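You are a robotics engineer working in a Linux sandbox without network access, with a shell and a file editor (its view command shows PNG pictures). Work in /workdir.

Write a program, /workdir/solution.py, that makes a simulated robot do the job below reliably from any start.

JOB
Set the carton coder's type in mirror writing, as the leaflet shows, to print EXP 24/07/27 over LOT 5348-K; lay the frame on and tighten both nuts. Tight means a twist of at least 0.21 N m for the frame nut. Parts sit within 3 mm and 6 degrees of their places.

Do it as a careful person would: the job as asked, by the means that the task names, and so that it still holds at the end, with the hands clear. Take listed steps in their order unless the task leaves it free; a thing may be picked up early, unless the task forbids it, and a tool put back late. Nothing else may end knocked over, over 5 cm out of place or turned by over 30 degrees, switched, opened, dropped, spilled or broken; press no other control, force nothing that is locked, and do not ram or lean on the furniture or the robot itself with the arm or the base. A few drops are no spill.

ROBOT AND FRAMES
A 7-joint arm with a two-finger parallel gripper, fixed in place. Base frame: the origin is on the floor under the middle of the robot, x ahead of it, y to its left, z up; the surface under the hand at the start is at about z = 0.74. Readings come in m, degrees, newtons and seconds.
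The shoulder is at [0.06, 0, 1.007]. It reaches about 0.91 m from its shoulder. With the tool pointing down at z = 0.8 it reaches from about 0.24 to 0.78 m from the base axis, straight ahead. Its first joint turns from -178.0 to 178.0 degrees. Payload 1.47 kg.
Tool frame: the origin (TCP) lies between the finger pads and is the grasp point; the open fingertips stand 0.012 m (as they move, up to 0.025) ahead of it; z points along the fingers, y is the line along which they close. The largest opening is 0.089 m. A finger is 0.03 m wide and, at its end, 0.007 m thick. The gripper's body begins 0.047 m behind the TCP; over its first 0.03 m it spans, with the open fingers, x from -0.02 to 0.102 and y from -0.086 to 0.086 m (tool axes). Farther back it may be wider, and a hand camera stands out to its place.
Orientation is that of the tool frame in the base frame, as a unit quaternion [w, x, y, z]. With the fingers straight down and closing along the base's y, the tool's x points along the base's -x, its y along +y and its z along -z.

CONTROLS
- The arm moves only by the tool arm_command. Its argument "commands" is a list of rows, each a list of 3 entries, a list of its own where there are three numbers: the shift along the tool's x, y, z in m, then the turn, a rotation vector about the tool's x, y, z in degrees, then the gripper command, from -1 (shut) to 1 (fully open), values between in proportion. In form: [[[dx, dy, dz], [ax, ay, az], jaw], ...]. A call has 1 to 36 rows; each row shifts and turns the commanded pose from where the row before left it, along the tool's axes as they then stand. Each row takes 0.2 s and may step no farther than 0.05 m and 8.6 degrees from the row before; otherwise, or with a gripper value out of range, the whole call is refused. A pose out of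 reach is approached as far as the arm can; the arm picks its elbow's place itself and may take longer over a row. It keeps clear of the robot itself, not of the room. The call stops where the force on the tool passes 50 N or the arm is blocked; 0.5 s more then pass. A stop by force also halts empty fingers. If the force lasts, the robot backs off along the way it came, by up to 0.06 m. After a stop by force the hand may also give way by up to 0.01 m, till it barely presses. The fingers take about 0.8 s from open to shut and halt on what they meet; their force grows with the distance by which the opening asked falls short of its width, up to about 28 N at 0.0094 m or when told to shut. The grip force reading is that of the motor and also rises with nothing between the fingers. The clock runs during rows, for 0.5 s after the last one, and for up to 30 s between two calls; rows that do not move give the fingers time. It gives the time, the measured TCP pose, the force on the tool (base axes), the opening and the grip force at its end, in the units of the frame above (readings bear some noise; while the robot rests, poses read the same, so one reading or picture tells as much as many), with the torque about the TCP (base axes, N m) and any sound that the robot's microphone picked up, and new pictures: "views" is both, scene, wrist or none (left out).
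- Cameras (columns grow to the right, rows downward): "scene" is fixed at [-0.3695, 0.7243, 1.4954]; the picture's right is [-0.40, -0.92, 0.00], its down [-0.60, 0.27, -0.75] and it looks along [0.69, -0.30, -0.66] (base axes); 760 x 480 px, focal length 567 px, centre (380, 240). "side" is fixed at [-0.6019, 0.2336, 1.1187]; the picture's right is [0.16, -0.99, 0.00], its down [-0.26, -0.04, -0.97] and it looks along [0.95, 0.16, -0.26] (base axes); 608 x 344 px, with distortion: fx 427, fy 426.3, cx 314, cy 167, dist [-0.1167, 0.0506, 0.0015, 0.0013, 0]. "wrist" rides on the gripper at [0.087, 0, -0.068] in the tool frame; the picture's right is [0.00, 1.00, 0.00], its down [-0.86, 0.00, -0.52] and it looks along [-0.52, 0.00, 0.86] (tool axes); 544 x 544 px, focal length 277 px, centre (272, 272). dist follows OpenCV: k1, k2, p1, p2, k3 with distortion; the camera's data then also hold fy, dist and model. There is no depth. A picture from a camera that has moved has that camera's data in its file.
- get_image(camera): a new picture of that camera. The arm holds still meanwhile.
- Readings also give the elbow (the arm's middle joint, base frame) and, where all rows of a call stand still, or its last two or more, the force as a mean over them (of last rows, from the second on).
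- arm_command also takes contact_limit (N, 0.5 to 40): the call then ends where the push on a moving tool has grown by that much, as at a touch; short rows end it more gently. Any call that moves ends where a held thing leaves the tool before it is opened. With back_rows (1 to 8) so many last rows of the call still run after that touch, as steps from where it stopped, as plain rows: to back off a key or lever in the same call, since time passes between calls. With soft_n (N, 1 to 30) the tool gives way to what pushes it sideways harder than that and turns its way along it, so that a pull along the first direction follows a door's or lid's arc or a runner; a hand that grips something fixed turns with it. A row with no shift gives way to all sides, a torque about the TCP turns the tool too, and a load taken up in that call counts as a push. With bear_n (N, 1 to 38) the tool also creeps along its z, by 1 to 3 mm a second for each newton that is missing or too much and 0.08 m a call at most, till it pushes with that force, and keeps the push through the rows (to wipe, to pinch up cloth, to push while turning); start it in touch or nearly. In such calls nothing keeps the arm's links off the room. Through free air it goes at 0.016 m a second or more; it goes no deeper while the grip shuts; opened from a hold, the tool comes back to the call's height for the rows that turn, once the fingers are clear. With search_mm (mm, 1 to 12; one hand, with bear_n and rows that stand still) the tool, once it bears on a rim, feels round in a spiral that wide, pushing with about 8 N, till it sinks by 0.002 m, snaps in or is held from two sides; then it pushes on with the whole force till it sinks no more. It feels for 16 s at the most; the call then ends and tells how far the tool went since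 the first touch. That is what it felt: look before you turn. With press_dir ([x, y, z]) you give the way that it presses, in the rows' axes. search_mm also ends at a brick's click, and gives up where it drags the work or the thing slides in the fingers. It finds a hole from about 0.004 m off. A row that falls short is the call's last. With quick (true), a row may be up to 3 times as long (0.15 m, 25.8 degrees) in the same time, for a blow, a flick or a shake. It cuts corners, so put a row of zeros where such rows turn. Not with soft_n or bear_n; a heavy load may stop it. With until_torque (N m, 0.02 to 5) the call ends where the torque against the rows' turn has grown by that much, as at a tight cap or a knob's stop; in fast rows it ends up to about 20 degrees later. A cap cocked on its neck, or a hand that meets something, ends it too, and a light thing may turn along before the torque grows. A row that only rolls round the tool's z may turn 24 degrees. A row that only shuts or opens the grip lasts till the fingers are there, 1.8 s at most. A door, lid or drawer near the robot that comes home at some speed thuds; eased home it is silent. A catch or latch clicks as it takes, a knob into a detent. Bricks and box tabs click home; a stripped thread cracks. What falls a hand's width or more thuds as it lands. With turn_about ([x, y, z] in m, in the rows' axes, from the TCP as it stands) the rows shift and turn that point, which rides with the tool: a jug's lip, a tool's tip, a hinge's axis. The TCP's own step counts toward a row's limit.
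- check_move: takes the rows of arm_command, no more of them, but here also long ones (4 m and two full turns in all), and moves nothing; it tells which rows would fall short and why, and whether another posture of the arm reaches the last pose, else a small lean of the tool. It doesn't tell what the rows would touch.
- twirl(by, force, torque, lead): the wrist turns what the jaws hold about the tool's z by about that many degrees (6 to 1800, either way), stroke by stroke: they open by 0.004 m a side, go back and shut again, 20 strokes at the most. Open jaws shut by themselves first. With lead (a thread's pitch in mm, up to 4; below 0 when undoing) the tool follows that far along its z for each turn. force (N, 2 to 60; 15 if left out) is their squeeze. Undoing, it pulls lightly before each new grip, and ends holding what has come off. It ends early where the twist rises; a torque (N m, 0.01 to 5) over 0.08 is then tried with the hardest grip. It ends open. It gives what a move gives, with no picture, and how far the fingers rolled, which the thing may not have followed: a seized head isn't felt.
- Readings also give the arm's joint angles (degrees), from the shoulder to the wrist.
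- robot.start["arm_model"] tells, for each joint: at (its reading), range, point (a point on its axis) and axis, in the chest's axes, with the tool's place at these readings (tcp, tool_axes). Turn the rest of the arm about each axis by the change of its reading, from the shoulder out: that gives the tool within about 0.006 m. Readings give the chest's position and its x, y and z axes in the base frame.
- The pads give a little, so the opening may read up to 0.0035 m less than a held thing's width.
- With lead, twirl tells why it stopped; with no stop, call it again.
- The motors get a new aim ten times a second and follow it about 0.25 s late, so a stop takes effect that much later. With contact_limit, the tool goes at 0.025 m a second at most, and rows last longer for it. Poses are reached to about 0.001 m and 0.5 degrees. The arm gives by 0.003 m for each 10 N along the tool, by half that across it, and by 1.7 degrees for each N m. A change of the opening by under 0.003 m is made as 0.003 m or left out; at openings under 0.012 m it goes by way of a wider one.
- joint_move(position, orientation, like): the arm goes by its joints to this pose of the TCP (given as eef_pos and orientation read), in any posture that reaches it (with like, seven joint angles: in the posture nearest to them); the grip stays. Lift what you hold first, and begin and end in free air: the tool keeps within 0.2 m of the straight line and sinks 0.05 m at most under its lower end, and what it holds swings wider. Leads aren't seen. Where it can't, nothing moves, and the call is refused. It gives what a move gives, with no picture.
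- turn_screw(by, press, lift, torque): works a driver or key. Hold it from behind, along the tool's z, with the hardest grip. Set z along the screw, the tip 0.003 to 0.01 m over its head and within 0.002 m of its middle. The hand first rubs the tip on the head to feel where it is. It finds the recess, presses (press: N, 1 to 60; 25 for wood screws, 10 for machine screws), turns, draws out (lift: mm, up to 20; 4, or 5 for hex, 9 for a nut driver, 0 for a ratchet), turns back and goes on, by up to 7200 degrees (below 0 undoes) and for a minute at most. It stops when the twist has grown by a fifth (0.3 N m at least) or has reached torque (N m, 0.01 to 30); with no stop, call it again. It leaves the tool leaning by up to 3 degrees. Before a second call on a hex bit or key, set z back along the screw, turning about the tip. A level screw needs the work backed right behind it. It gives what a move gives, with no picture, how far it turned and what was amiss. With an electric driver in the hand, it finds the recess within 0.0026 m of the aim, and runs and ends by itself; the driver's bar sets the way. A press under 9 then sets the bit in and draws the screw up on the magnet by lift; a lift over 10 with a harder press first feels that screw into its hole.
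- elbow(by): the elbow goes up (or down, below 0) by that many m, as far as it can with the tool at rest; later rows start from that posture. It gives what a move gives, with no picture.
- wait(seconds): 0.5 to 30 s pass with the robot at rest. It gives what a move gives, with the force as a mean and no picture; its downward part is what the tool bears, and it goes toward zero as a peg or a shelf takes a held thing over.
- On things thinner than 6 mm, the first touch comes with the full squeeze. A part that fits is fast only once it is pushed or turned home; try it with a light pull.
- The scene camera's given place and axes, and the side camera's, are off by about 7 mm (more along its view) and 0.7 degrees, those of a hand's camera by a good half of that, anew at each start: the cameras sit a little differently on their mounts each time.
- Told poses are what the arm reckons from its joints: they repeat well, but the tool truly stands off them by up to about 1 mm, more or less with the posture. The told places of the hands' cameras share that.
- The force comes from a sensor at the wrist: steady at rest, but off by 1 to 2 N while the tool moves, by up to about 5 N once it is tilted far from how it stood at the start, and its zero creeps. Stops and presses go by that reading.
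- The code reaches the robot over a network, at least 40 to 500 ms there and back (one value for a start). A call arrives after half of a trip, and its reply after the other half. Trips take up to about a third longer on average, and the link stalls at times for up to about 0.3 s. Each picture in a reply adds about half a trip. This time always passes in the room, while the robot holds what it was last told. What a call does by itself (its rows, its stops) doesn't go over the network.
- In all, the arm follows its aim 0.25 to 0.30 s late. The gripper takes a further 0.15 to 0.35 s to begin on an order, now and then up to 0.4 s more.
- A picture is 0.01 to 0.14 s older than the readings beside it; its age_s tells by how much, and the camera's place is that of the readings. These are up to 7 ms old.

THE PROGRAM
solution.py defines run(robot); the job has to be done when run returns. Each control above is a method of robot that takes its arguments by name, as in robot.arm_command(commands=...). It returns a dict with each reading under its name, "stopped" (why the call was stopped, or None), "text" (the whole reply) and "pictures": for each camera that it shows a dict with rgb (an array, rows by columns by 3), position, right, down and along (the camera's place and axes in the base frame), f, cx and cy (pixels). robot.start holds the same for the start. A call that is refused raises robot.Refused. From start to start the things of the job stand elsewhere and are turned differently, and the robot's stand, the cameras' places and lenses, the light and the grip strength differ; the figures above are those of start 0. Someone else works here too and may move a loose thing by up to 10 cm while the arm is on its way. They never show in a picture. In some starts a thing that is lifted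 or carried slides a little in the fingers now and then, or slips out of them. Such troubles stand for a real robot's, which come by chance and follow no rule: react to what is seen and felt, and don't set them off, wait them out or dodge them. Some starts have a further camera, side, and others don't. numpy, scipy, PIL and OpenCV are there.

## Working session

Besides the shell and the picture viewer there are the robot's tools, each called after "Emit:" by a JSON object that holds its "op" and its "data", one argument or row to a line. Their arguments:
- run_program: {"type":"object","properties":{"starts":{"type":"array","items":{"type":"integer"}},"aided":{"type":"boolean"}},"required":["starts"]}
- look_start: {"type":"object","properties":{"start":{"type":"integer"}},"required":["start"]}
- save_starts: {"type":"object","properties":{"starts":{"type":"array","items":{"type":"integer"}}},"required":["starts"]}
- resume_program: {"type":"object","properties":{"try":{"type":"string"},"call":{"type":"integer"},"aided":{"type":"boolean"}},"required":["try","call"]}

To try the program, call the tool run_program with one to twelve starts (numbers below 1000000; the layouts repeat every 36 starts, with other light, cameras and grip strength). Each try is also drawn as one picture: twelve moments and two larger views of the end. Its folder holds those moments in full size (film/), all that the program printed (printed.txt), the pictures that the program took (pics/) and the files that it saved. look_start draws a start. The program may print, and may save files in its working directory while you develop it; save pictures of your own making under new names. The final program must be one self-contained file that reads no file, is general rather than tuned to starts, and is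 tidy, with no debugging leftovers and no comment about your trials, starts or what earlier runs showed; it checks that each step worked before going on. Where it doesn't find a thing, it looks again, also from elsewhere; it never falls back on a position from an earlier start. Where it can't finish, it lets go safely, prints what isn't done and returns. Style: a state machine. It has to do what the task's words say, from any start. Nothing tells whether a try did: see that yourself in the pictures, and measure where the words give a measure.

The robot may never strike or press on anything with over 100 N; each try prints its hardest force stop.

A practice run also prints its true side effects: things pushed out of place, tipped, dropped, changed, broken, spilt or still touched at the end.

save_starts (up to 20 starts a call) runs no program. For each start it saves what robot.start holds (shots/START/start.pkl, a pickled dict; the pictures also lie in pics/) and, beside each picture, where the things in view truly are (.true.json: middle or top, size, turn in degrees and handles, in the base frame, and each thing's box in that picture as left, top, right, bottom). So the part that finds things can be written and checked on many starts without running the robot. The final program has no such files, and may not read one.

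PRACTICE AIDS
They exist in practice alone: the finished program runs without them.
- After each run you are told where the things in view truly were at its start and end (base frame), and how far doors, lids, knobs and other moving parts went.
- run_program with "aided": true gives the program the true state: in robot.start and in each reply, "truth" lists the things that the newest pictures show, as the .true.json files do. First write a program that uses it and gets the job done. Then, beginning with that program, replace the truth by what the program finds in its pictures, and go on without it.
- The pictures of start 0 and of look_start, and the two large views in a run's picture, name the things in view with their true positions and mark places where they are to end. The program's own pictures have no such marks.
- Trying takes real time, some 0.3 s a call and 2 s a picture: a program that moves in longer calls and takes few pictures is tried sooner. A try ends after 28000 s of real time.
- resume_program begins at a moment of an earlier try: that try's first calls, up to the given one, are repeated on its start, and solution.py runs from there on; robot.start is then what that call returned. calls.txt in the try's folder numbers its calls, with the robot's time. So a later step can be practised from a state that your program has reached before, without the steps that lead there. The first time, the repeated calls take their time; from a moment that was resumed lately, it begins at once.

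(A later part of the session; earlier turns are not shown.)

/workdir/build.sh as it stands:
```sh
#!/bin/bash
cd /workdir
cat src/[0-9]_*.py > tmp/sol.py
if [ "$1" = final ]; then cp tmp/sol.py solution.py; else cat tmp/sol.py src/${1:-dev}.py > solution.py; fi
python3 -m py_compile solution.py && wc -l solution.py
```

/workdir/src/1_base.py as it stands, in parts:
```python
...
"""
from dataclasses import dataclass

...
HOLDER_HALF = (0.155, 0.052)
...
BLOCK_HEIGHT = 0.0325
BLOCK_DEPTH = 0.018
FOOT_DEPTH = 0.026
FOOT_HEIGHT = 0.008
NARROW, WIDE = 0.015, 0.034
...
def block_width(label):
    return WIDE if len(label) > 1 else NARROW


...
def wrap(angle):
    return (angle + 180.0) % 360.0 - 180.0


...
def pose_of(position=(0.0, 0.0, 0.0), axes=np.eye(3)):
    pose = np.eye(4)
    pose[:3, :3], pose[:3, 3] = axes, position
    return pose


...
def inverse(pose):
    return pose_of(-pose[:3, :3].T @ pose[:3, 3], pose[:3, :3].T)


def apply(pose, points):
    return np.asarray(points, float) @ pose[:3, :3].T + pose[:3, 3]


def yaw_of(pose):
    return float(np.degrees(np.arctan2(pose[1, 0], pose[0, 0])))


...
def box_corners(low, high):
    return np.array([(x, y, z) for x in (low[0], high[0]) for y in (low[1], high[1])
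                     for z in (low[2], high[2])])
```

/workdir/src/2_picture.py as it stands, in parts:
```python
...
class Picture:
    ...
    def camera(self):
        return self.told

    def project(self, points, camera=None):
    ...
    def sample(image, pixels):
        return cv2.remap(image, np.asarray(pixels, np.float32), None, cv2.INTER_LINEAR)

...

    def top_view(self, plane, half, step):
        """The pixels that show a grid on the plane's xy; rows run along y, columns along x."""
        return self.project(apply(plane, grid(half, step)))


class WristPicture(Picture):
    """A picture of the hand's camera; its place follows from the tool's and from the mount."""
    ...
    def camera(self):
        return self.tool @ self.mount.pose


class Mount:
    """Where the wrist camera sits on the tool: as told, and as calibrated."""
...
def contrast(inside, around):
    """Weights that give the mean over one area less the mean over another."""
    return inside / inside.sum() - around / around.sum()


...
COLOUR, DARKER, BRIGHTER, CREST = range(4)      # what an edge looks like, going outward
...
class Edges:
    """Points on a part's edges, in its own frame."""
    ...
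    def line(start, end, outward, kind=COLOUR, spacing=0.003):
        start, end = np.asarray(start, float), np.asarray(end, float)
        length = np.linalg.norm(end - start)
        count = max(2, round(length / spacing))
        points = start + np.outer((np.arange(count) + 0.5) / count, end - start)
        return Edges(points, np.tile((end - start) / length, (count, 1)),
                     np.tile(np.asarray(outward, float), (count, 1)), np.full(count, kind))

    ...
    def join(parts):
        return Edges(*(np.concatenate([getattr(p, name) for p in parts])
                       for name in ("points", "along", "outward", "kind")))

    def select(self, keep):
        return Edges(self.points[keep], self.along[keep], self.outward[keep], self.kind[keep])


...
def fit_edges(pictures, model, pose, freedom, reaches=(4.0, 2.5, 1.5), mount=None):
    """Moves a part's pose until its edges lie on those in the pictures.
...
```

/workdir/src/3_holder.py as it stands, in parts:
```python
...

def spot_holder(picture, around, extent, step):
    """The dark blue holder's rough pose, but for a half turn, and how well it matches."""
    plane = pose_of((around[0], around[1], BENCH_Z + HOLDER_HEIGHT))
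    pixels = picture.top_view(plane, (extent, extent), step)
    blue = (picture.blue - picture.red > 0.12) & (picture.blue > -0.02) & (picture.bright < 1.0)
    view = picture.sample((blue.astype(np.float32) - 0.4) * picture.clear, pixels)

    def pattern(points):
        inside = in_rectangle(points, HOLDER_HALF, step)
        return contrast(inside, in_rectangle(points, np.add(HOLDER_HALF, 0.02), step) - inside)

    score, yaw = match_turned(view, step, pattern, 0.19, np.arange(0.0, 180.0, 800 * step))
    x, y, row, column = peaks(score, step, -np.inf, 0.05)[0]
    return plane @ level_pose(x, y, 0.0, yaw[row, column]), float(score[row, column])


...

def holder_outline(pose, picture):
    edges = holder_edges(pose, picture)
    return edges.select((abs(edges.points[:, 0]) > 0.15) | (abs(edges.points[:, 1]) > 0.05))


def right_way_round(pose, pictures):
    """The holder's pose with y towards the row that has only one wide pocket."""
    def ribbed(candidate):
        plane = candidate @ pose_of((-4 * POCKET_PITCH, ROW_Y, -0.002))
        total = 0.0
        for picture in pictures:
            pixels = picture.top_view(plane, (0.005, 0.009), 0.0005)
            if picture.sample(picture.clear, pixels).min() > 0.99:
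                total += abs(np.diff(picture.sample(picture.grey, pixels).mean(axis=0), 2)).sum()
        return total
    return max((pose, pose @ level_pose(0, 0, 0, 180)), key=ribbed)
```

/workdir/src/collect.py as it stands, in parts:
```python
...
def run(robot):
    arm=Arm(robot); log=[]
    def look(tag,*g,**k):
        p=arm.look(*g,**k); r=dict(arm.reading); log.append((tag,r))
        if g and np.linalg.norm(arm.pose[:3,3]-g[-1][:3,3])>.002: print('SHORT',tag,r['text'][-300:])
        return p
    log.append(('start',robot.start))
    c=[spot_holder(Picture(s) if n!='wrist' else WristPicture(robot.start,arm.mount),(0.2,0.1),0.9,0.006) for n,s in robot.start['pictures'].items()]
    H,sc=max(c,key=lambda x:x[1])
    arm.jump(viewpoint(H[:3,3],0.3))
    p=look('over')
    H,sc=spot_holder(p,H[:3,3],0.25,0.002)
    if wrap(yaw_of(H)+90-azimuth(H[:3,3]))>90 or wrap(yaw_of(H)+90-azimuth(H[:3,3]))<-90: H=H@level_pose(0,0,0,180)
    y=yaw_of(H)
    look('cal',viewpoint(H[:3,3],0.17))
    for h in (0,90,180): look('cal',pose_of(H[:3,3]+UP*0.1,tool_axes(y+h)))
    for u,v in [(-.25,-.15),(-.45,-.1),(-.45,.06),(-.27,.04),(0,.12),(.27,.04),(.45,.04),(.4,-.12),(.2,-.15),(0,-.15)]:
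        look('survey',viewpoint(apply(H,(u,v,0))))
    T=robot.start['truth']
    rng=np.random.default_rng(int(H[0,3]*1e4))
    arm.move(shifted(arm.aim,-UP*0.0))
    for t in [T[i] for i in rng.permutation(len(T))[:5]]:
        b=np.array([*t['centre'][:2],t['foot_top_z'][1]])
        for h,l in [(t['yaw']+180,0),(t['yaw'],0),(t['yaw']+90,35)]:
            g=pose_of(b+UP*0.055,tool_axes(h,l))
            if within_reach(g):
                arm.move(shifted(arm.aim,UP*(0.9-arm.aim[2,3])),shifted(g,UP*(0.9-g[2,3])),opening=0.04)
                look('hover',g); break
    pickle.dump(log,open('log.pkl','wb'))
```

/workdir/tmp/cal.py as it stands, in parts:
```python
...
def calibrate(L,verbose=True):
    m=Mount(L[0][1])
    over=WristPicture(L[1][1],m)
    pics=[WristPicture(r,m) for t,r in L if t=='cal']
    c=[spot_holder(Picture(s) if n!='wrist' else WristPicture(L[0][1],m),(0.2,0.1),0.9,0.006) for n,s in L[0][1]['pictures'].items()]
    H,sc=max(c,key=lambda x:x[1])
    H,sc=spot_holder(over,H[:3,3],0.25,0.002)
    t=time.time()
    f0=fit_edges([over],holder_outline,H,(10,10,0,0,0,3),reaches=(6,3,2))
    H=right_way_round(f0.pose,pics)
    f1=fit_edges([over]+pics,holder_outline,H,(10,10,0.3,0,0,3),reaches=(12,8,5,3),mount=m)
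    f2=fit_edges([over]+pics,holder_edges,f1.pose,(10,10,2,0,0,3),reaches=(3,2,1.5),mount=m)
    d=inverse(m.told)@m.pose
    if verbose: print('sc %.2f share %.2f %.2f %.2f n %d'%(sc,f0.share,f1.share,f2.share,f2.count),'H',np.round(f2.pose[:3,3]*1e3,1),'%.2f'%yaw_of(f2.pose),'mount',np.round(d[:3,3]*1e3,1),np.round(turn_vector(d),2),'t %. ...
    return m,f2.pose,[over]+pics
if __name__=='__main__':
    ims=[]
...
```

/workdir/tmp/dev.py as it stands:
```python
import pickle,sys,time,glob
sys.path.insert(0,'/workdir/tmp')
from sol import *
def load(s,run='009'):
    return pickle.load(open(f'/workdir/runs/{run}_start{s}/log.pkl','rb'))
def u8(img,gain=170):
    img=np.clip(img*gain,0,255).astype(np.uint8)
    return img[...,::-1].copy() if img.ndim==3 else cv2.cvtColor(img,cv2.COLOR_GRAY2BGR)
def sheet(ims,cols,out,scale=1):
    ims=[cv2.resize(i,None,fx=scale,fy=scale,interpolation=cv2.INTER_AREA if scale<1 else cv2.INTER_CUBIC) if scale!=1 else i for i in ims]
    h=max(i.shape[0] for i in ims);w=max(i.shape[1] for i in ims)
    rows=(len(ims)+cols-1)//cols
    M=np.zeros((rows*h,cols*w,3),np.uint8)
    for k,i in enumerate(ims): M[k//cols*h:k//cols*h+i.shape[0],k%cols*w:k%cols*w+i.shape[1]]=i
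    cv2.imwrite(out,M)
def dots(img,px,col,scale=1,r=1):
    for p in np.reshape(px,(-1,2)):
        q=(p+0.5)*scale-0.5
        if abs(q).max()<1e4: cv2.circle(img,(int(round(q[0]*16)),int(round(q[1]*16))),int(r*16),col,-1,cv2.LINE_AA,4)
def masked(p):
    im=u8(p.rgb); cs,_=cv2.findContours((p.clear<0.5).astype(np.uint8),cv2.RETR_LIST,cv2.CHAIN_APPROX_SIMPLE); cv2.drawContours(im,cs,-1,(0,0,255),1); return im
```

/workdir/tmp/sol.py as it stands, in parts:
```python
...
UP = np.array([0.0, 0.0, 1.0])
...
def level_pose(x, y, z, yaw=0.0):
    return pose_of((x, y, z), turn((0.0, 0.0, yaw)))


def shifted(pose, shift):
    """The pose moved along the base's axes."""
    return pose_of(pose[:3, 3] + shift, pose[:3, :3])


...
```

View /workdir/tmp/m1.png

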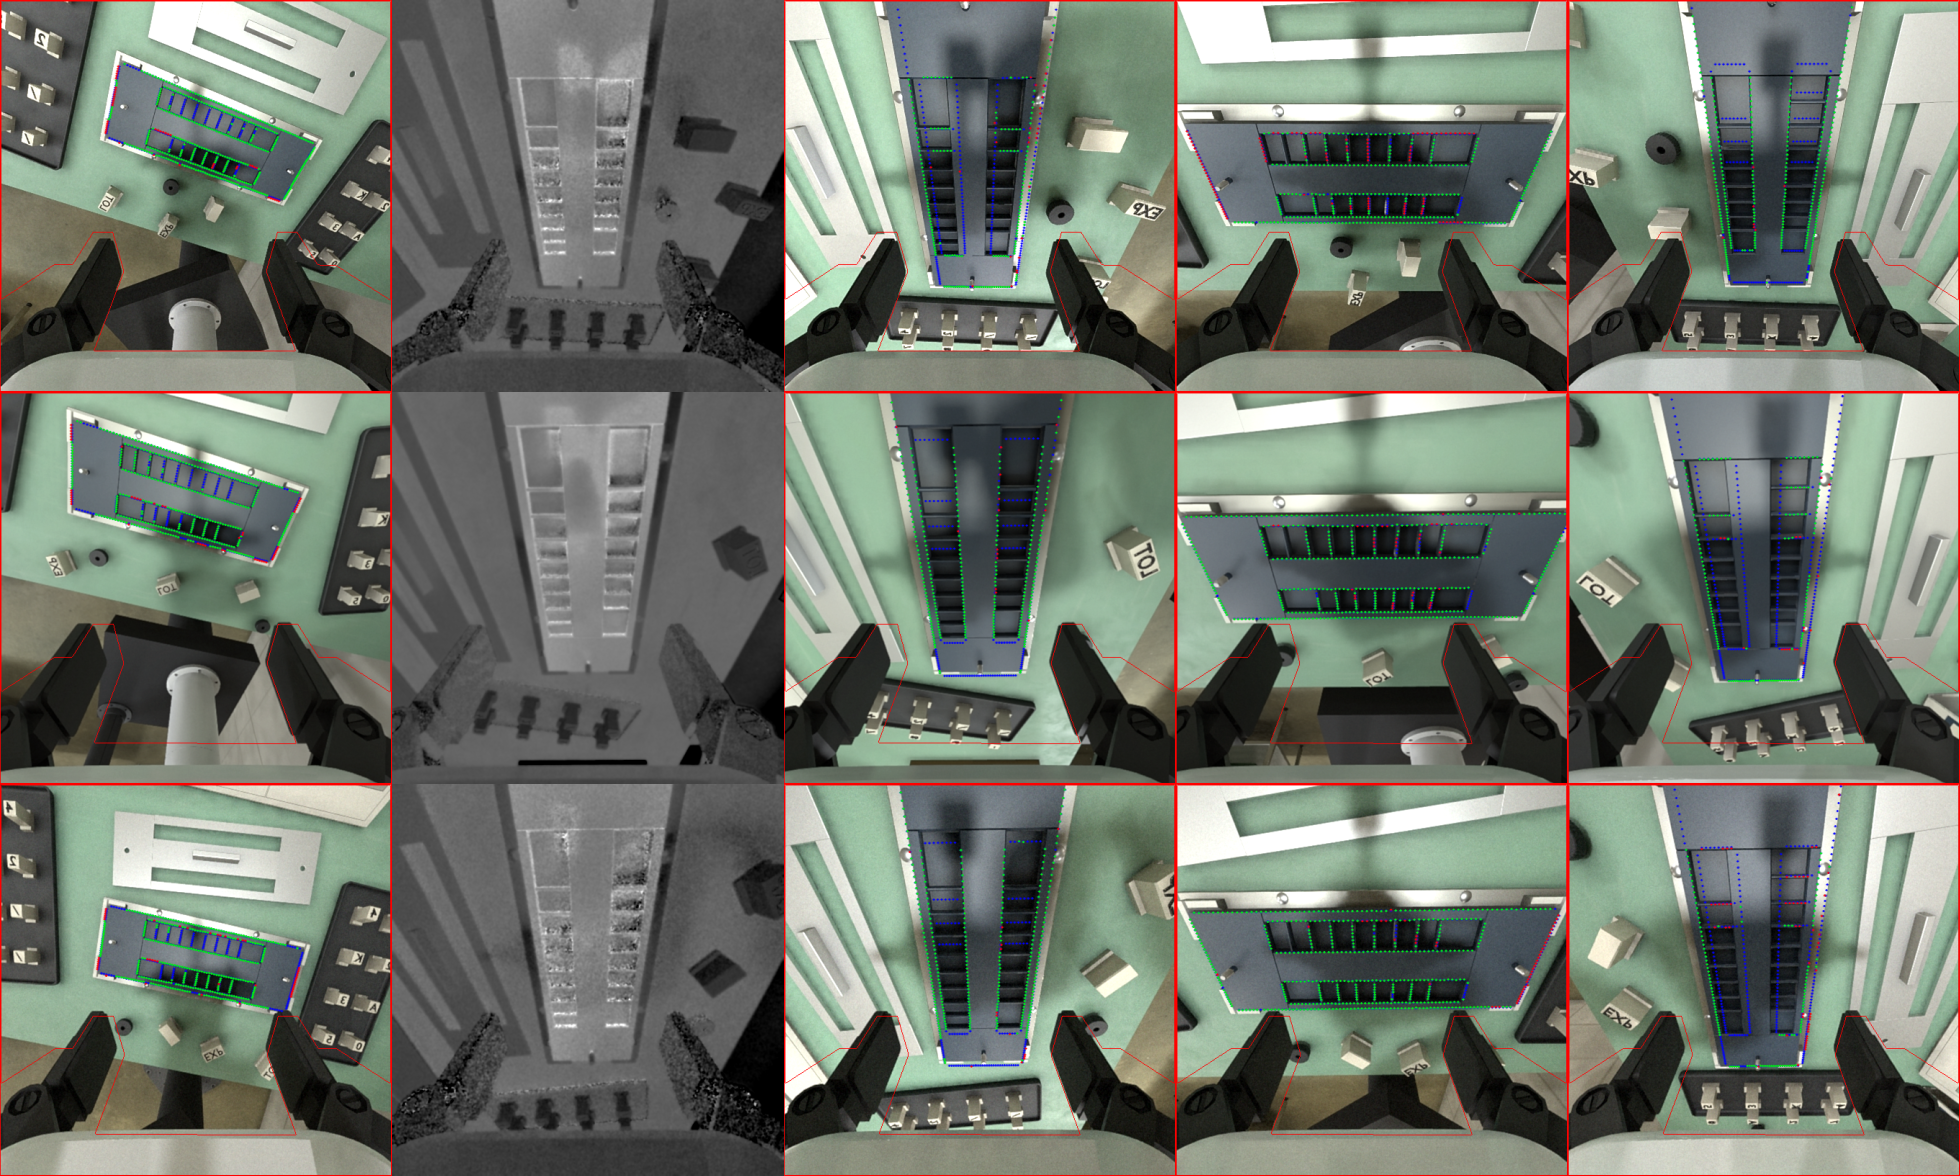

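```bash
cd /workdir && python3 - <<'E'
import re
p='src/2_picture.py'; s=open(p).read()
s=s.replace('''    def top_view(self, plane, half, step):''','''    def painted(self, mask):
        """The same view with a mask in place of the colours."""
        other = copy(self)
        other.rgb = np.dstack([cv2.GaussianBlur(mask.astype(np.float32), (0, 0), 1.2)] * 3)
        return other

    def top_view(self, plane, half, step):''')
open(p,'w').write(s)
p='src/1_base.py'; s=open(p).read()
s=s.replace('from dataclasses import dataclass','from copy import copy\nfrom dataclasses import dataclass')
open(p,'w').write(s)
p='src/3_holder.py'; s=open(p).read()
s=s.replace('''def spot_holder(''','''def holder_blue(picture):
    blue = (picture.blue - picture.red > 0.12) & (picture.blue > -0.02) & (picture.bright < 1.0)
    return cv2.medianBlur(blue.astype(np.uint8), 5).astype(np.float32)


def spot_holder(''')
s=s.replace('''    blue = (picture.blue - picture.red > 0.12) & (picture.blue > -0.02) & (picture.bright < 1.0)
    view = picture.sample((blue.astype(np.float32) - 0.4) * picture.clear, pixels)''','''    view = picture.sample((holder_blue(picture) - 0.4) * picture.clear, pixels)''')
i=s.index('def holder_outline'); j=s.index('def right_way_round')
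s=s[:i]+'''def holder_outline(pose, picture):
    """The holder's silhouette: its top's edge, or its foot's on the sides that face the camera."""
    eye = apply(inverse(pose), picture.camera[:3, 3])
    hx, hy = HOLDER_HALF
    sides = []
    for s in (-1, 1):
        z = -0.016 if s * eye[1] > hy else 0.0
        sides.append(Edges.line((-hx + 0.03, s * hy, z), (hx - 0.03, s * hy, z), (0, s, 0), DARKER, 0.006))
        z = -0.016 if s * eye[0] > hx else 0.0
        sides.append(Edges.line((s * hx, -hy + 0.02, z), (s * hx, hy - 0.02, z), (s, 0, 0), DARKER, 0.002))
    return Edges.join(sides)


'''+s[j:]
open(p,'w').write(s)
E
./build.sh collect; cd tmp; python3 - <<'E'
s=open('cal.py').read()
s=s.replace("""    f0=fit_edges([over],holder_outline,H,(10,10,0,0,0,3),reaches=(6,3,2))
    H=right_way_round(f0.pose,pics)
    f1=fit_edges([over]+pics,holder_outline,H,(10,10,0.3,0,0,3),reaches=(12,8,5,3),mount=m)
    f2=fit_edges([over]+pics,holder_edges,f1.pose,(10,10,2,0,0,3),reaches=(3,2,1.5),mount=m)
""","""    f0=f1=fit_edges([p.painted(holder_blue(p)) for p in [over]+pics],holder_outline,H,(10,10,0,0,0,3),reaches=(30,16,8,4),mount=m)
    H=right_way_round(f1.pose,pics)
    f2=fit_edges([over]+pics,holder_edges,H,(10,10,2,0,0,3),reaches=(3,2,1.5),mount=m)
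""")
open('cal.py','w').write(s)
E
python3 cal.py
```

```text
658 solution.py
sc 0.56 share 0.37 0.37 0.92 n 2214 H [375.5 467.5 759.7] -44.94 mount [ 1.  -2.1 -1.7] [ 0.11 -0.23 -0.29] t 0.3 f 277.4
sc 0.43 share 0.48 0.48 0.89 n 2111 H [ 431.9 -198.9  758.5] -135.00 mount [ 2.7 -3.3 -7.2] [ 0.49 -0.18 -0.23] t 0.3 f 277.4
sc 0.43 share 0.39 0.39 0.88 n 2136 H [446.3 165.  759. ] -90.18 mount [ 2.8 -4.  -1.3] [ 0.15 -0.54  0.16] t 0.3 f 277.4
sc 0.46 share 0.44 0.44 0.85 n 2009 H [445.6 115.  760.2] -90.29 mount [6.5 3.9 6.3] [-0.15 -0.21  0.54] t 0.2 f 277.4
sc 0.50 share 0.30 0.30 0.92 n 2251 H [445.8  65.4 759.1] -89.73 mount [ 1.8 -1.3 -1.8] [-0.22  0.39 -0.17] t 0.2 f 277.4
sc 0.52 share 0.42 0.42 0.92 n 2139 H [446.  397.1 760.1] -44.90 mount [-3.3 -3.6  6. ] [-0.04  0.29 -0.05] t 0.2 f 277.4
sc 0.52 share 0.39 0.39 0.87 n 2088 H [375.8 467.4 758.5] -44.79 mount [2.5 3.1 0.8] [-0.54  0.27 -0.11] t 0.3 f 277.4
sc 0.55 share 0.45 0.45 0.89 n 2166 H [304.6 396.7 761.7] -44.66 mount [-3.4  4.7  2.8] [ 0.5   0.06 -0.24] t 0.3 f 277.4
```

```bash
cd /workdir/tmp && cat > glyphs.py <<'E'
from dev import *
from cal import calibrate
NAMES={'expiry word':'EXP','lot word':'LOT','figure two':'2','figure four':'4','slash':'/','figure nought':'0','figure seven':'7','figure five':'5','figure three':'3','figure eight':'8','dash':'-','letter k':'K'}
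def truth(r): return [(NAMES[t['name'].replace(' type block','')],level_pose(*t['centre'][:2],t['foot_top_z'][1],t['yaw'])) for t in r['truth'] if 'type block' in t['name']]
if __name__=='__main__':
    P={}
    for s in [0,3,14,18,28,32,35,7]:
        L=load(s); m,H,_=calibrate(L,False); dz=H[2,3]-0.76
        T=truth(L[0][1])
        d=dict((k,v) for k,v in T)
        a=d['3']; T.append(('A',a@level_pose(0.05,0,0)))
        a=d['-']; T.append(('6',a@level_pose(0,0.066,0)))
        for tag,r in L[1:]:
            p=WristPicture(r,m)
            for lab,B in T:
                B=shifted(B,UP*dz)
                e=apply(inverse(B),p.camera[:3,3]); ang=np.degrees(np.arctan2(np.hypot(*e[:2]),e[2]))
                px=p.top_view(B,(0.022,0.014),0.0002)
                if p.sample(p.clear,px).min()<0.99 or ang>32: continue
                res=np.linalg.norm(px[0,0]-px[-1,0])/28
                P.setdefault(lab,[]).append((res,e,p.sample(p.rgb,px)))
    pickle.dump(P,open('patches.pkl','wb'))
    ims=[]
    for lab,v in P.items():
        v.sort(key=lambda x:-x[0]); print(lab,len(v),np.round([x[0] for x in v[:8]],1))
        ims+=[u8(x[2][::-1]) for x in v[:8]]
    sheet(ims,8,'m1.png',0.9)
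E
python3 glyphs.py
```

```text
LOT 12 [2.9 1.6 1.4 1.4 1.3 1.3 1.3 1.2]
/ 25 [1.8 1.7 1.7 1.7 1.6 1.5 1.5 1.5]
- 11 [2.6 2.5 2.4 1.9 1.6 1.6 1.6 1.5]
6 14 [2.6 2.5 2.4 2.4 1.7 1.5 1.3 1.3]
7 19 [2.4 2.3 1.7 1.7 1.7 1.5 1.5 1.4]
2 16 [1.7 1.4 1.4 1.3 1.3 1.3 1.3 1.3]
4 22 [2.6 2.5 2.5 2.4 2.4 2.4 1.7 1.7]
8 12 [2.6 2.4 2.4 2.3 1.4 1.3 1.3 1.3]
3 12 [2.6 2.  1.7 1.4 1.3 1.3 1.2 1.2]
K 12 [2.5 2.4 2.4 1.9 1.7 1.4 1.4 1.3]
0 12 [1.9 1.8 1.6 1.5 1.5 1.3 1.3 1.3]
A 13 [2.1 1.7 1.4 1.4 1.3 1.3 1.3 1.2]
EXP 10 [1.4 1.3 1.3 1.2 1.1 1.1 1.  0.9]
5 12 [2.6 2.5 1.8 1.7 1.7 1.4 1.4 1.4]
```

View /workdir/tmp/m1.png

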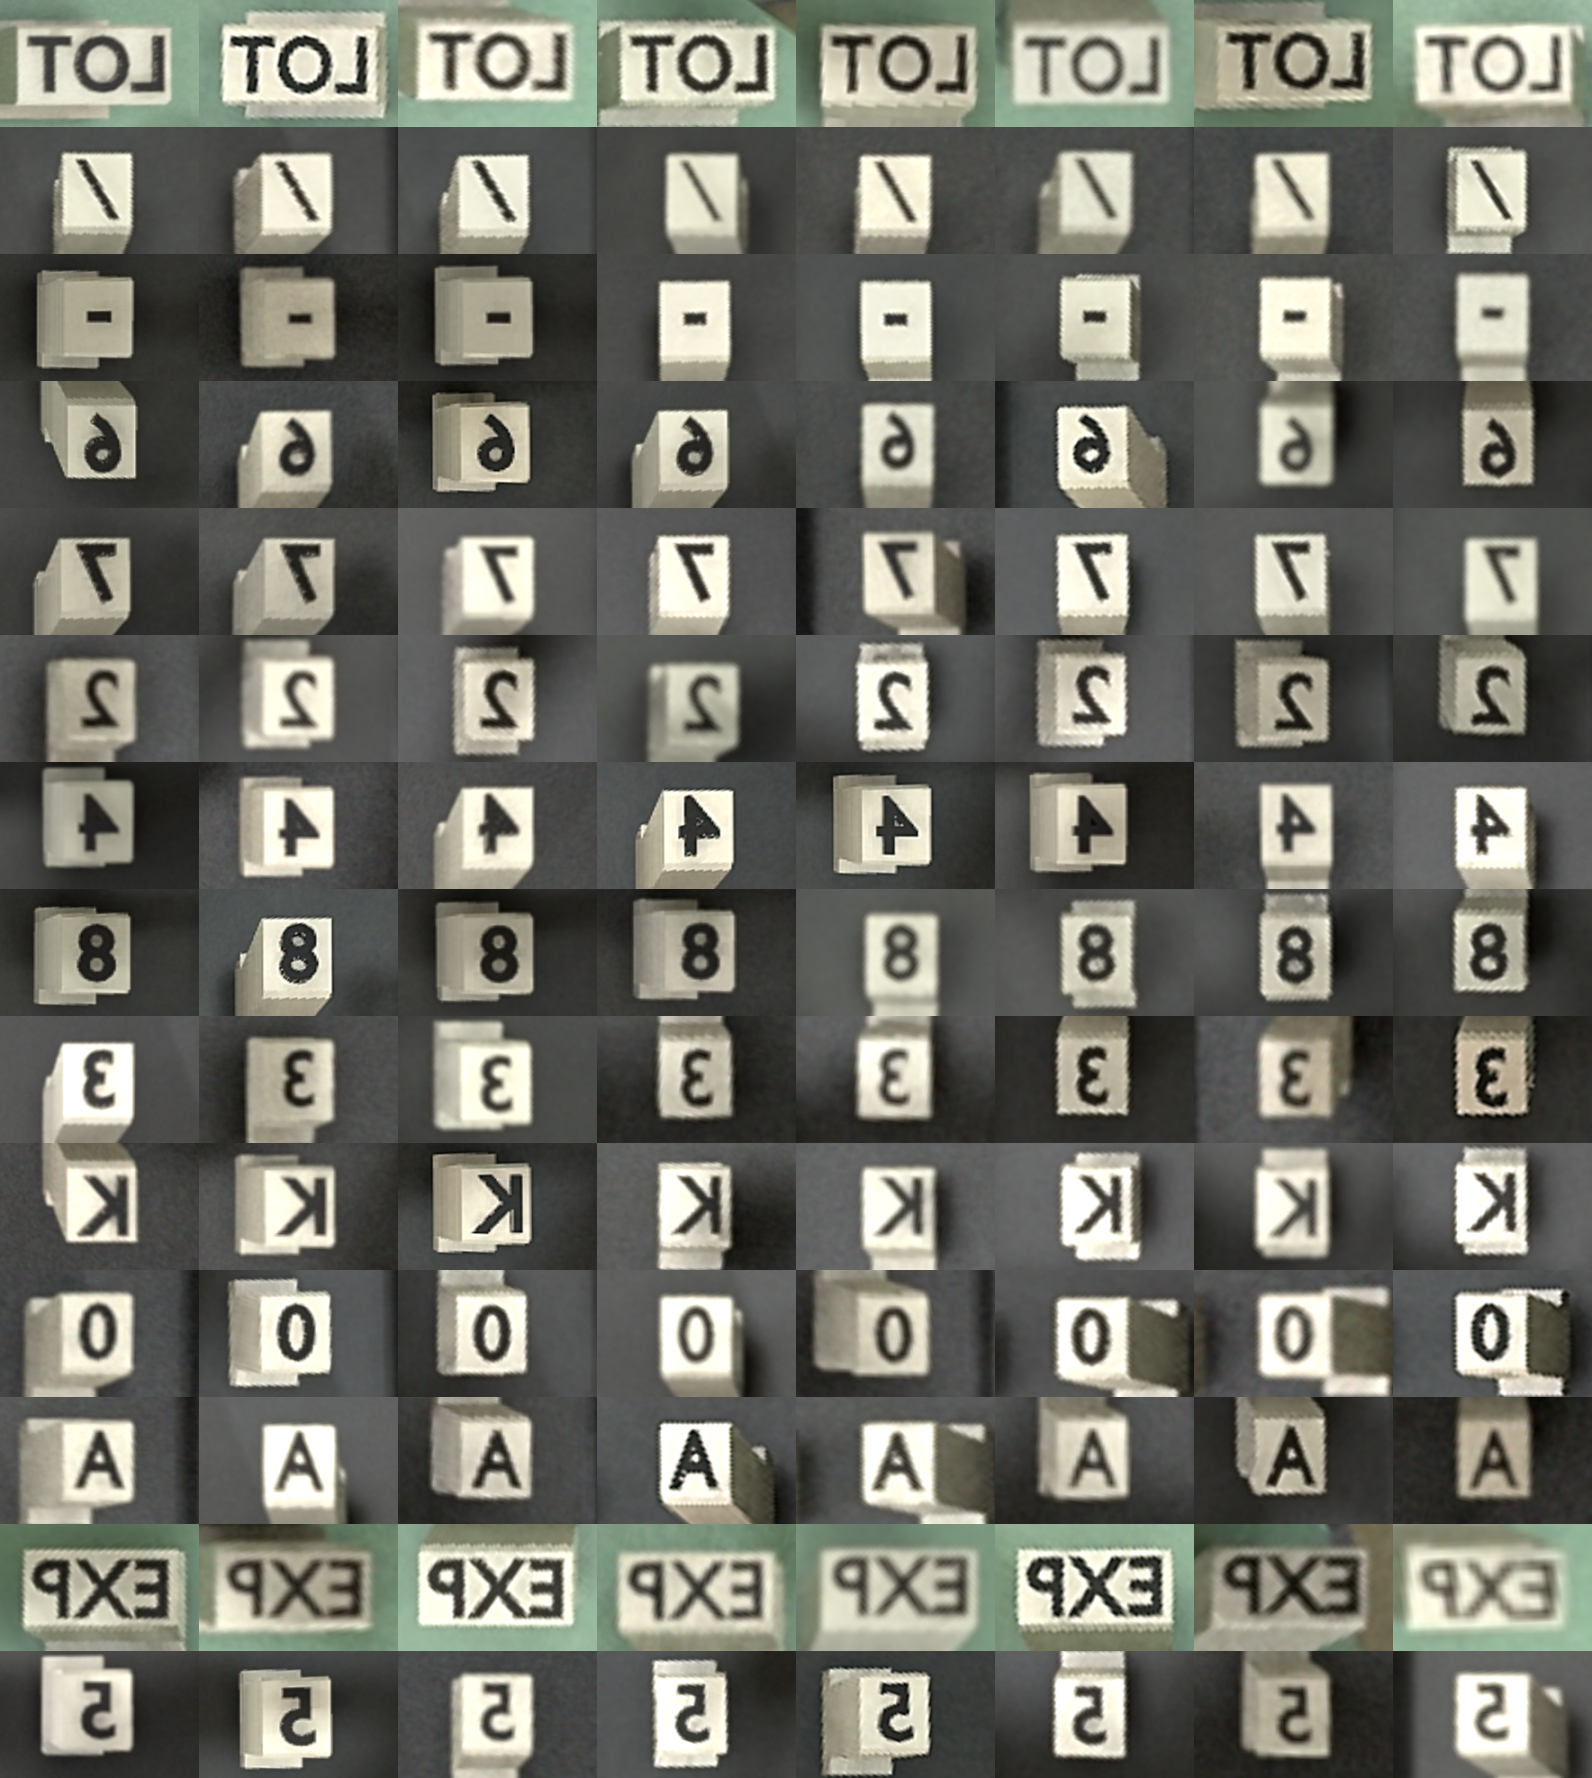

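```bash
cd /workdir/tmp && cat > t1.py <<'E'
from dev import *
def cream(picture):
    yellow=(picture.red-picture.blue>0.11)&(picture.bright>0.28)
    white=(picture.red>-0.08)&(picture.blue-picture.red<0.1)&(picture.bright>0.7)
    return cv2.medianBlur((yellow|white).astype(np.uint8),3).astype(np.float32)
ims=[]
for s in [0,3,14,18,28,32,35,7]:
    L=load(s); m=Mount(L[0][1])
    for k in (9,11,15,17):
        p=WristPicture(L[k][1],m); im=u8(p.rgb); c=cream(p)>0
        im[c]=(im[c]*0.5+np.array([0,0,127])).astype(np.uint8); ims.append(im[:470])
sheet(ims[:16],4,'m1.png',0.85); sheet(ims[16:],4,'m2.png',0.85)
E
python3 t1.py
```

```text
(no output)
```

View /workdir/tmp/m1.png

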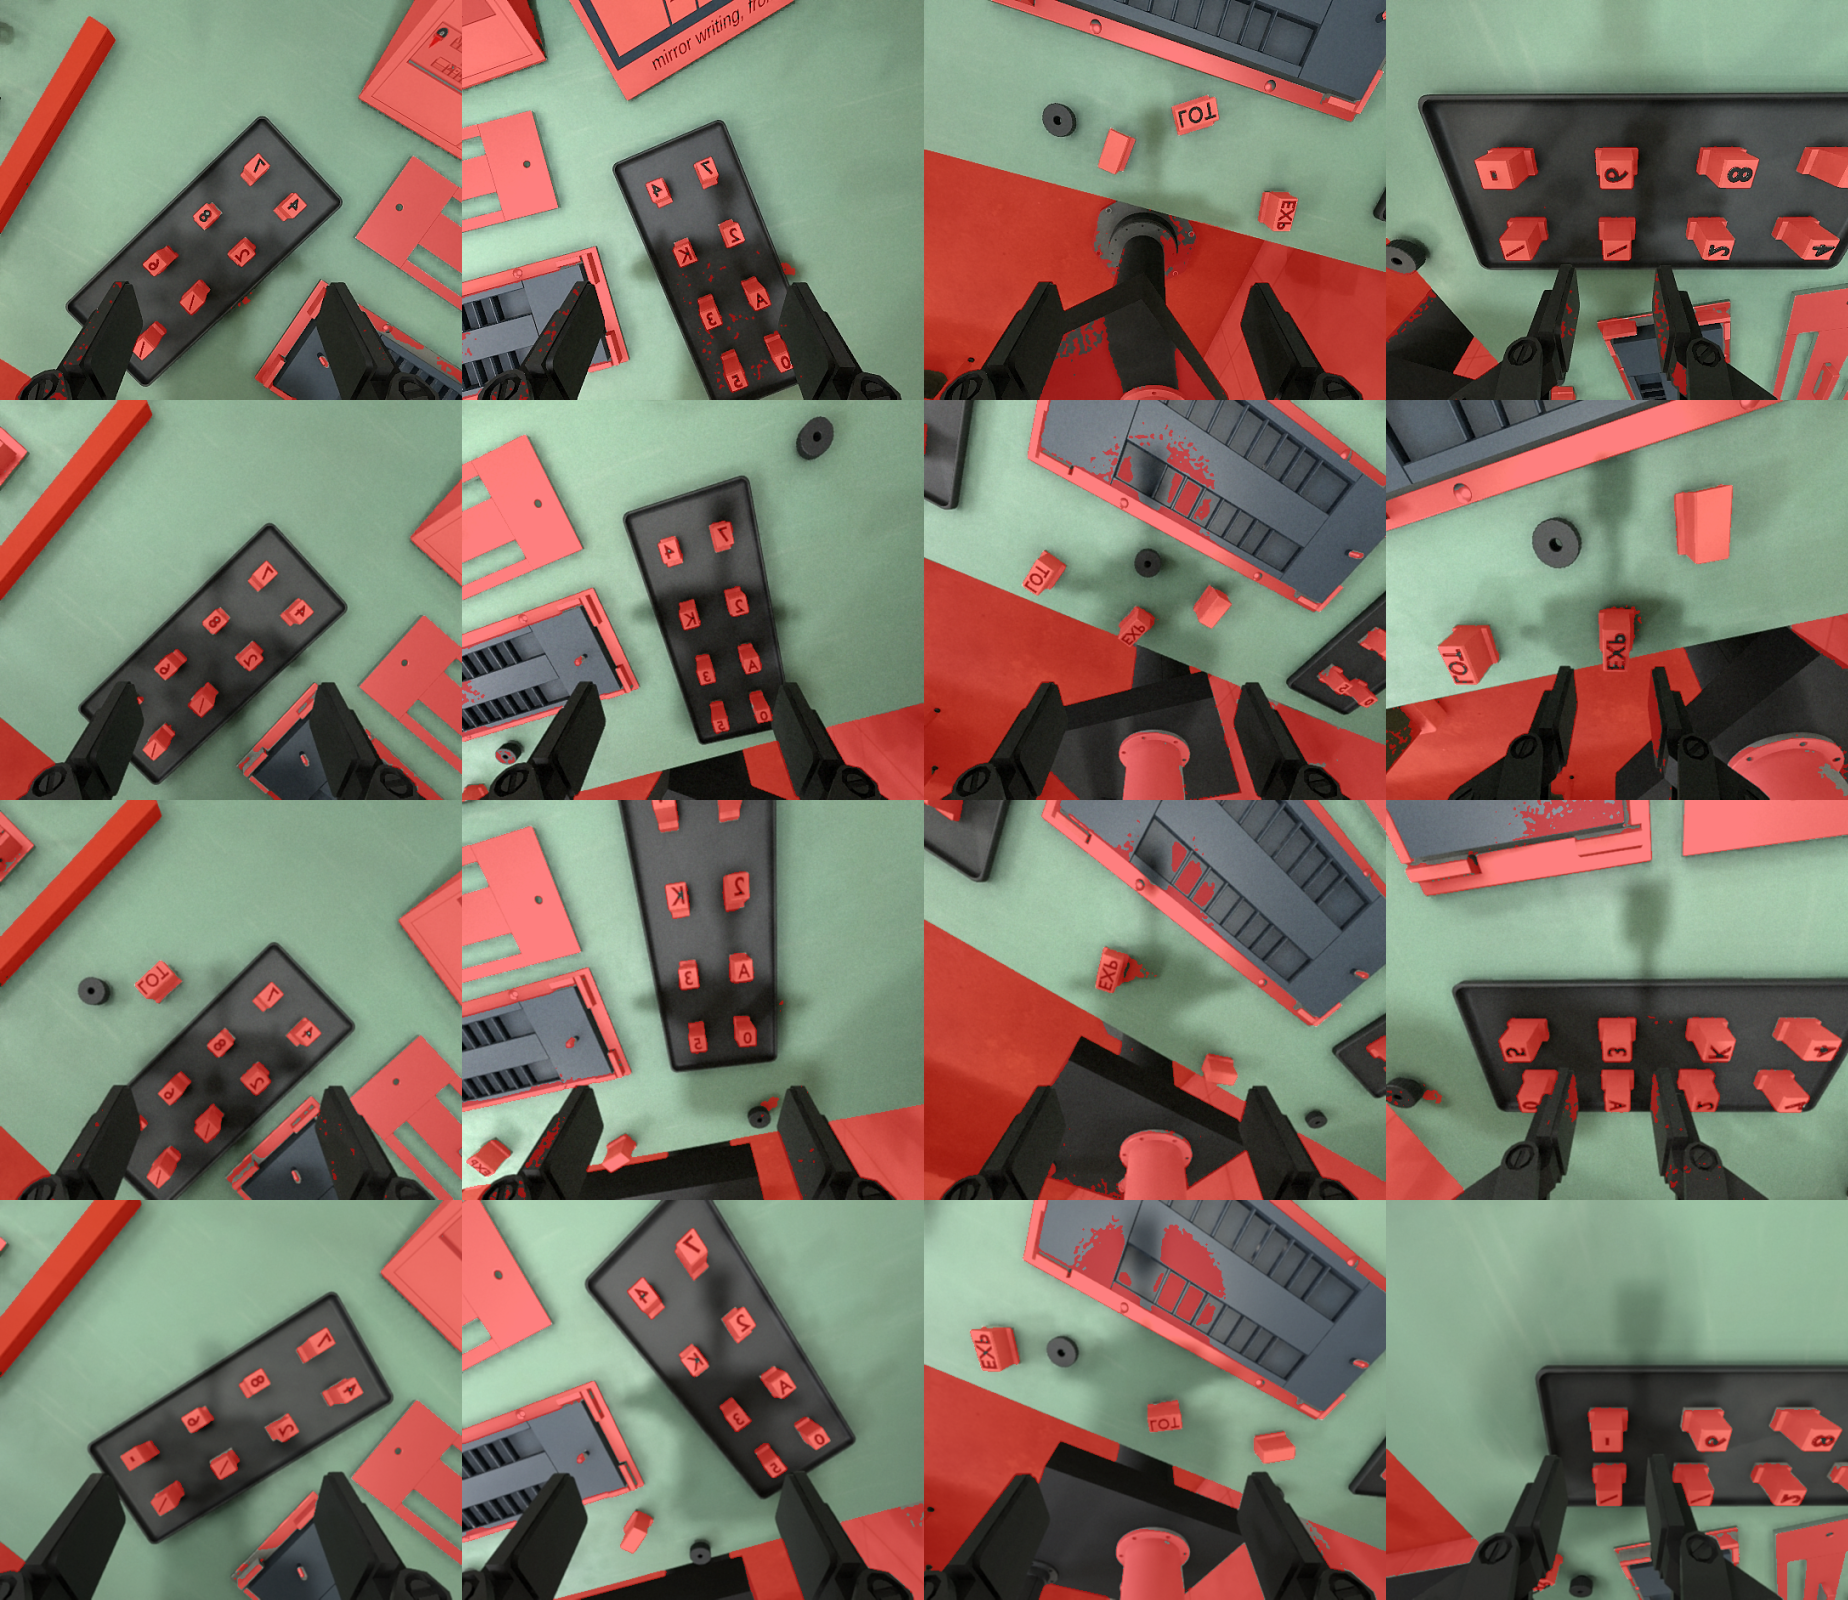

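```bash
cd /workdir && cat > src/4_blocks.py <<'E'


# --------------------------------------------------------------------------------------------
# The type blocks

GLYPHS = {}


def block_boxes(width):
    """The body and the foot of a block, each as its lowest and its highest corner."""
    return np.array([[(-width / 2, -BLOCK_DEPTH / 2, -BLOCK_HEIGHT), (width / 2, BLOCK_DEPTH / 2, 0.0)],
                     [(-width / 2, -FOOT_DEPTH / 2, -BLOCK_HEIGHT),
                      (width / 2, FOOT_DEPTH / 2, FOOT_HEIGHT - BLOCK_HEIGHT)]])


def hidden(points, eye, boxes):
    """For each point, whether one of the boxes lies between it and the eye."""
    ray = eye - points
    ray = np.where(abs(ray) < 1e-9, 1e-9, ray)
    result = np.zeros(len(points), bool)
    for low, high in boxes:
        a, b = (low - points) / ray, (high - points) / ray
        result |= np.maximum(np.minimum(a, b).max(axis=1), 0.0) < np.maximum(a, b).min(axis=1)
    return result


@cache
def block_wire(width):
    """All the edges of a block, with the normals of the two faces that meet at each."""
    body, foot, step = BLOCK_DEPTH / 2, FOOT_DEPTH / 2, FOOT_HEIGHT - BLOCK_HEIGHT
    side = [(body, 0.0), (body, step), (foot, step), (foot, -BLOCK_HEIGHT)]
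    corners = np.array([(0.0, y, z) for y, z in side] + [(0.0, -y, z) for y, z in side[::-1]])
    x = np.array([1.0, 0.0, 0.0])
    runs = np.roll(corners, -1, axis=0) - corners
    normals = np.cross(x, runs / np.linalg.norm(runs, axis=1, keepdims=True))
    lines, others = [], []
    for i, corner in enumerate(corners):
        for end in (-x, x):
            start = corner + end * width / 2
            lines.append(Edges.line(start, start + runs[i], normals[i], spacing=0.0017))
            others.append(end)
        if abs(corner[1]) > body or corner[2] == 0.0:
            lines.append(Edges.line(corner - x * width / 2, corner + x * width / 2, normals[i], spacing=0.0017))
            others.append(normals[i - 1])
    return Edges.join(lines), np.concatenate([[n] * len(e.points) for n, e in zip(others, lines)])


def block_edges(width, pose, picture, outline=False):
    """The block's edges that show from this camera, or only those of its silhouette."""
    edges, other = block_wire(width)
    eye = apply(inverse(pose), picture.camera[:3, 3])
    first, second = (((eye - edges.points) * n).sum(axis=1) > 0 for n in (edges.outward, other))
    keep = first != second if outline else first | second
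    outward = np.where((first & ~second)[:, None], other, edges.outward)
    keep &= ~hidden(edges.points + 2e-4 * (edges.outward + other), eye, block_boxes(width))
    if outline:
        keep &= ~hidden(eye + 3 * (edges.points + 1e-3 * outward - eye), eye, block_boxes(width))
    return Edges(edges.points, edges.along, outward, np.full(len(keep), DARKER if outline else COLOUR)).select(keep)


def cream(picture):
    """Where the picture has the blocks' colour, the glyphs filled in."""
    yellow = (picture.red - picture.blue > 0.11) & (picture.bright > 0.28)
    white = (picture.red > -0.08) & (picture.blue - picture.red < 0.07) & (picture.bright > 0.7)
    mask = cv2.medianBlur((yellow | white).astype(np.uint8), 3)
    closed = cv2.morphologyEx(mask, cv2.MORPH_CLOSE, np.ones((3, 3)))
    _, gaps, stats, _ = cv2.connectedComponentsWithStats(1 - closed, connectivity=4)
    return np.maximum(closed, (stats[:, cv2.CC_STAT_AREA] < 1500)[gaps]).astype(np.float32)


def silhouette(boxes, pose, plane, picture, half, step):
    """The silhouette of the boxes, in a top view of the plane."""
    eye = apply(inverse(plane), picture.camera[:3, 3])
    count = round(half / step)
    image = np.zeros((2 * count + 1,) * 2, np.uint8)
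    for low, high in boxes:
        corners = apply(inverse(plane) @ pose, box_corners(low, high))
        flat = eye[:2] + (corners[:, :2] - eye[:2]) * eye[2] / (eye[2] - corners[:, 2:])
        cv2.fillConvexPoly(image, cv2.convexHull(((flat / step + count) * 16).astype(np.int32)), 1, shift=4)
    return image


def match_block(picture, mask, width, poses, slack):
    """Slides the block's silhouette at each pose over the mask; gives the best pose and its score."""
    step, half = 0.001, 0.046
    plane = pose_of(apply(poses[0], (0.0, 0.0, -BLOCK_HEIGHT / 2)))
    view = picture.sample((mask - 0.5) * picture.clear, picture.top_view(plane, (half + slack,) * 2, step))
    options = []
    for pose in poses:
        inside = silhouette(block_boxes(width), pose, plane, picture, half, step)
        around = cv2.dilate(inside, np.ones((11, 11))) - inside
        core = cv2.erode(inside, np.ones((11, 11)))
        kernel = contrast(inside - 0.7 * core, around).astype(np.float32)
        _, score, _, (column, row) = cv2.minMaxLoc(cv2.matchTemplate(view, kernel, cv2.TM_CCORR))
        options.append((shifted(pose, (column * step - slack, row * step - slack, 0.0)), score))
    return max(options, key=lambda option: option[1])
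E
sed -i 's/^from dataclasses import dataclass/from dataclasses import dataclass\nfrom functools import cache, partial/' src/1_base.py && ./build.sh collect && cd tmp && cat > t1.py <<'E'
from dev import *
from cal import calibrate
from glyphs import truth
ims=[];R=[];P={}
for s in [0,3,14,18,28,32,35,7]:
    L=load(s); m,H,_=calibrate(L,False); dz=H[2,3]-0.76
    T=truth(L[0][1]); d=dict(T)
    T.append(('A',d['3']@level_pose(0.05,0,0))); T.append(('6',d['-']@level_pose(0,0.066,0)))
    for tag,r in L[1:]:
        p=WristPicture(r,m); c=cream(p)
        for lab,B in T:
            B=shifted(B,UP*(dz-0.0005))
            e=apply(inverse(B),p.camera[:3,3]); ang=np.degrees(np.arctan2(np.hypot(*e[:2]),e[2]))
            px=p.top_view(B,(0.022,0.016),0.002)
            if p.sample(p.clear,px).min()<0.99 or ang>40: continue
            w=block_width(lab)
            G,sc=match_block(p,c,w,[B@level_pose(0.003,0.002,0,a) for a in range(5,185,10)],0.012)
            _,sc2=match_block(p,c,NARROW+WIDE-w,[B@level_pose(0.003,0.002,0,a) for a in range(5,185,10)],0.012)
            if abs(wrap(yaw_of(G)-yaw_of(B)))>90: G=G@level_pose(0,0,0,180)
            f=fit_edges([p.painted(c)],partial(block_edges,w,outline=True),G,(3,3,0,0,0,8),(4,2.5))
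            f2=fit_edges([p],partial(block_edges,w),f.pose,(2,2,0,0,0,4),(2,1.5))
            er=lambda G:[*(inverse(B)@G)[:2,3]*1e3,wrap(yaw_of(G)-yaw_of(B))]
            R.append([e[2],sc,sc2,*er(G),*er(f.pose),*er(f2.pose),f.share,f2.share])
            P.setdefault(lab,[]).append((1/np.linalg.norm(e),apply(inverse(f2.pose),p.camera[:3,3]),p.sample(p.rgb,p.top_view(f2.pose,(0.019,0.011),0.0002)),f2.share))
            if tag=='hover' and len(ims)<24 and np.random.rand()<0.25:
                q=p.project(apply(B,[(0,0,-0.012)]))[0].astype(int); sc_=4
                im=cv2.resize(u8(p.rgb),None,fx=sc_,fy=sc_,interpolation=cv2.INTER_CUBIC)
                ed=block_edges(w,f2.pose,p); dots(im,p.project(apply(f2.pose,ed.points)),(0,0,255),sc_,1.3)
                ed=block_edges(w,f2.pose,p,True); dots(im,p.project(apply(f2.pose,ed.points)),(255,0,0),sc_,1.3)
                ims.append(im[max(0,(q[1]-38)*sc_):(q[1]+38)*sc_,max(0,(q[0]-45)*sc_):(q[0]+45)*sc_])
R=np.array(R); np.set_printoptions(precision=2,suppress=True,linewidth=200)
for sel in (R[:,0]<0.15,R[:,0]>=0.15):
    print(sel.sum()); print(np.percentile(R[sel],[0,2,10,50,90,98,100],axis=0))
pickle.dump(P,open('patches.pkl','wb'))
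sheet(ims,5,'m1.png')
E
time python3 t1.py
```

```text
755 solution.py
75
[[ 0.12  0.62  0.45 -1.1  -1.42 -5.   -1.26 -1.09 -5.19 -1.01 -0.7  -1.6   0.21  0.61]
 [ 0.12  0.77  0.46 -0.77 -1.01 -5.   -0.69 -0.99 -3.83 -0.86 -0.6  -0.8   0.31  0.64]
 [ 0.12  0.86  0.48 -0.39 -0.73 -5.   -0.41 -0.72 -2.64 -0.49 -0.4  -0.51  0.4   0.74]
 [ 0.12  0.91  0.54  0.46 -0.08  5.    0.25  0.1   0.71  0.02  0.06  0.18  0.54  0.85]
 [ 0.13  0.92  0.62  1.15  0.76  5.    0.92  0.65  5.75  0.67  0.68  0.83  0.72  0.95]
 [ 0.13  0.93  0.73  1.69  0.97  5.    1.75  1.08  7.37  0.89  0.83  1.08  0.79  0.97]
 [ 0.13  0.93  0.75  2.59  1.32  5.    2.2   1.26  8.86  1.18  0.96  1.54  0.89  0.99]]
237
[[  0.16   0.58   0.42  -3.36  -2.19  -5.    -2.78  -2.48 -11.27  -1.44  -3.25  -3.12   0.29   0.46]
 [  0.2    0.74   0.43  -1.94  -1.47  -5.    -1.84  -1.72  -8.08  -1.2   -1.66  -2.05   0.38   0.62]
 [  0.21   0.85   0.45  -1.01  -1.13  -5.    -1.12  -1.    -5.1   -0.82  -0.95  -1.25   0.49   0.71]
 [  0.22   0.89   0.49  -0.1   -0.17  -5.    -0.13  -0.02   0.18  -0.02  -0.05   0.19   0.66   0.81]
 [  0.23   0.91   0.61   0.89   0.99   5.     1.     0.73   5.64   0.61   0.7    1.71   0.89   0.9 ]
 [  0.3    0.92   0.67   1.75   1.24   5.     1.86   1.11   8.9    1.41   1.14   2.63   0.93   0.93]
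 [  0.31   0.93   0.73   2.59   1.4   15.     2.43   2.01  11.01   2.12   2.17  15.13   0.97   0.96]]
real	0m37.647s
user	0m35.470s
sys	0m0.831s
```

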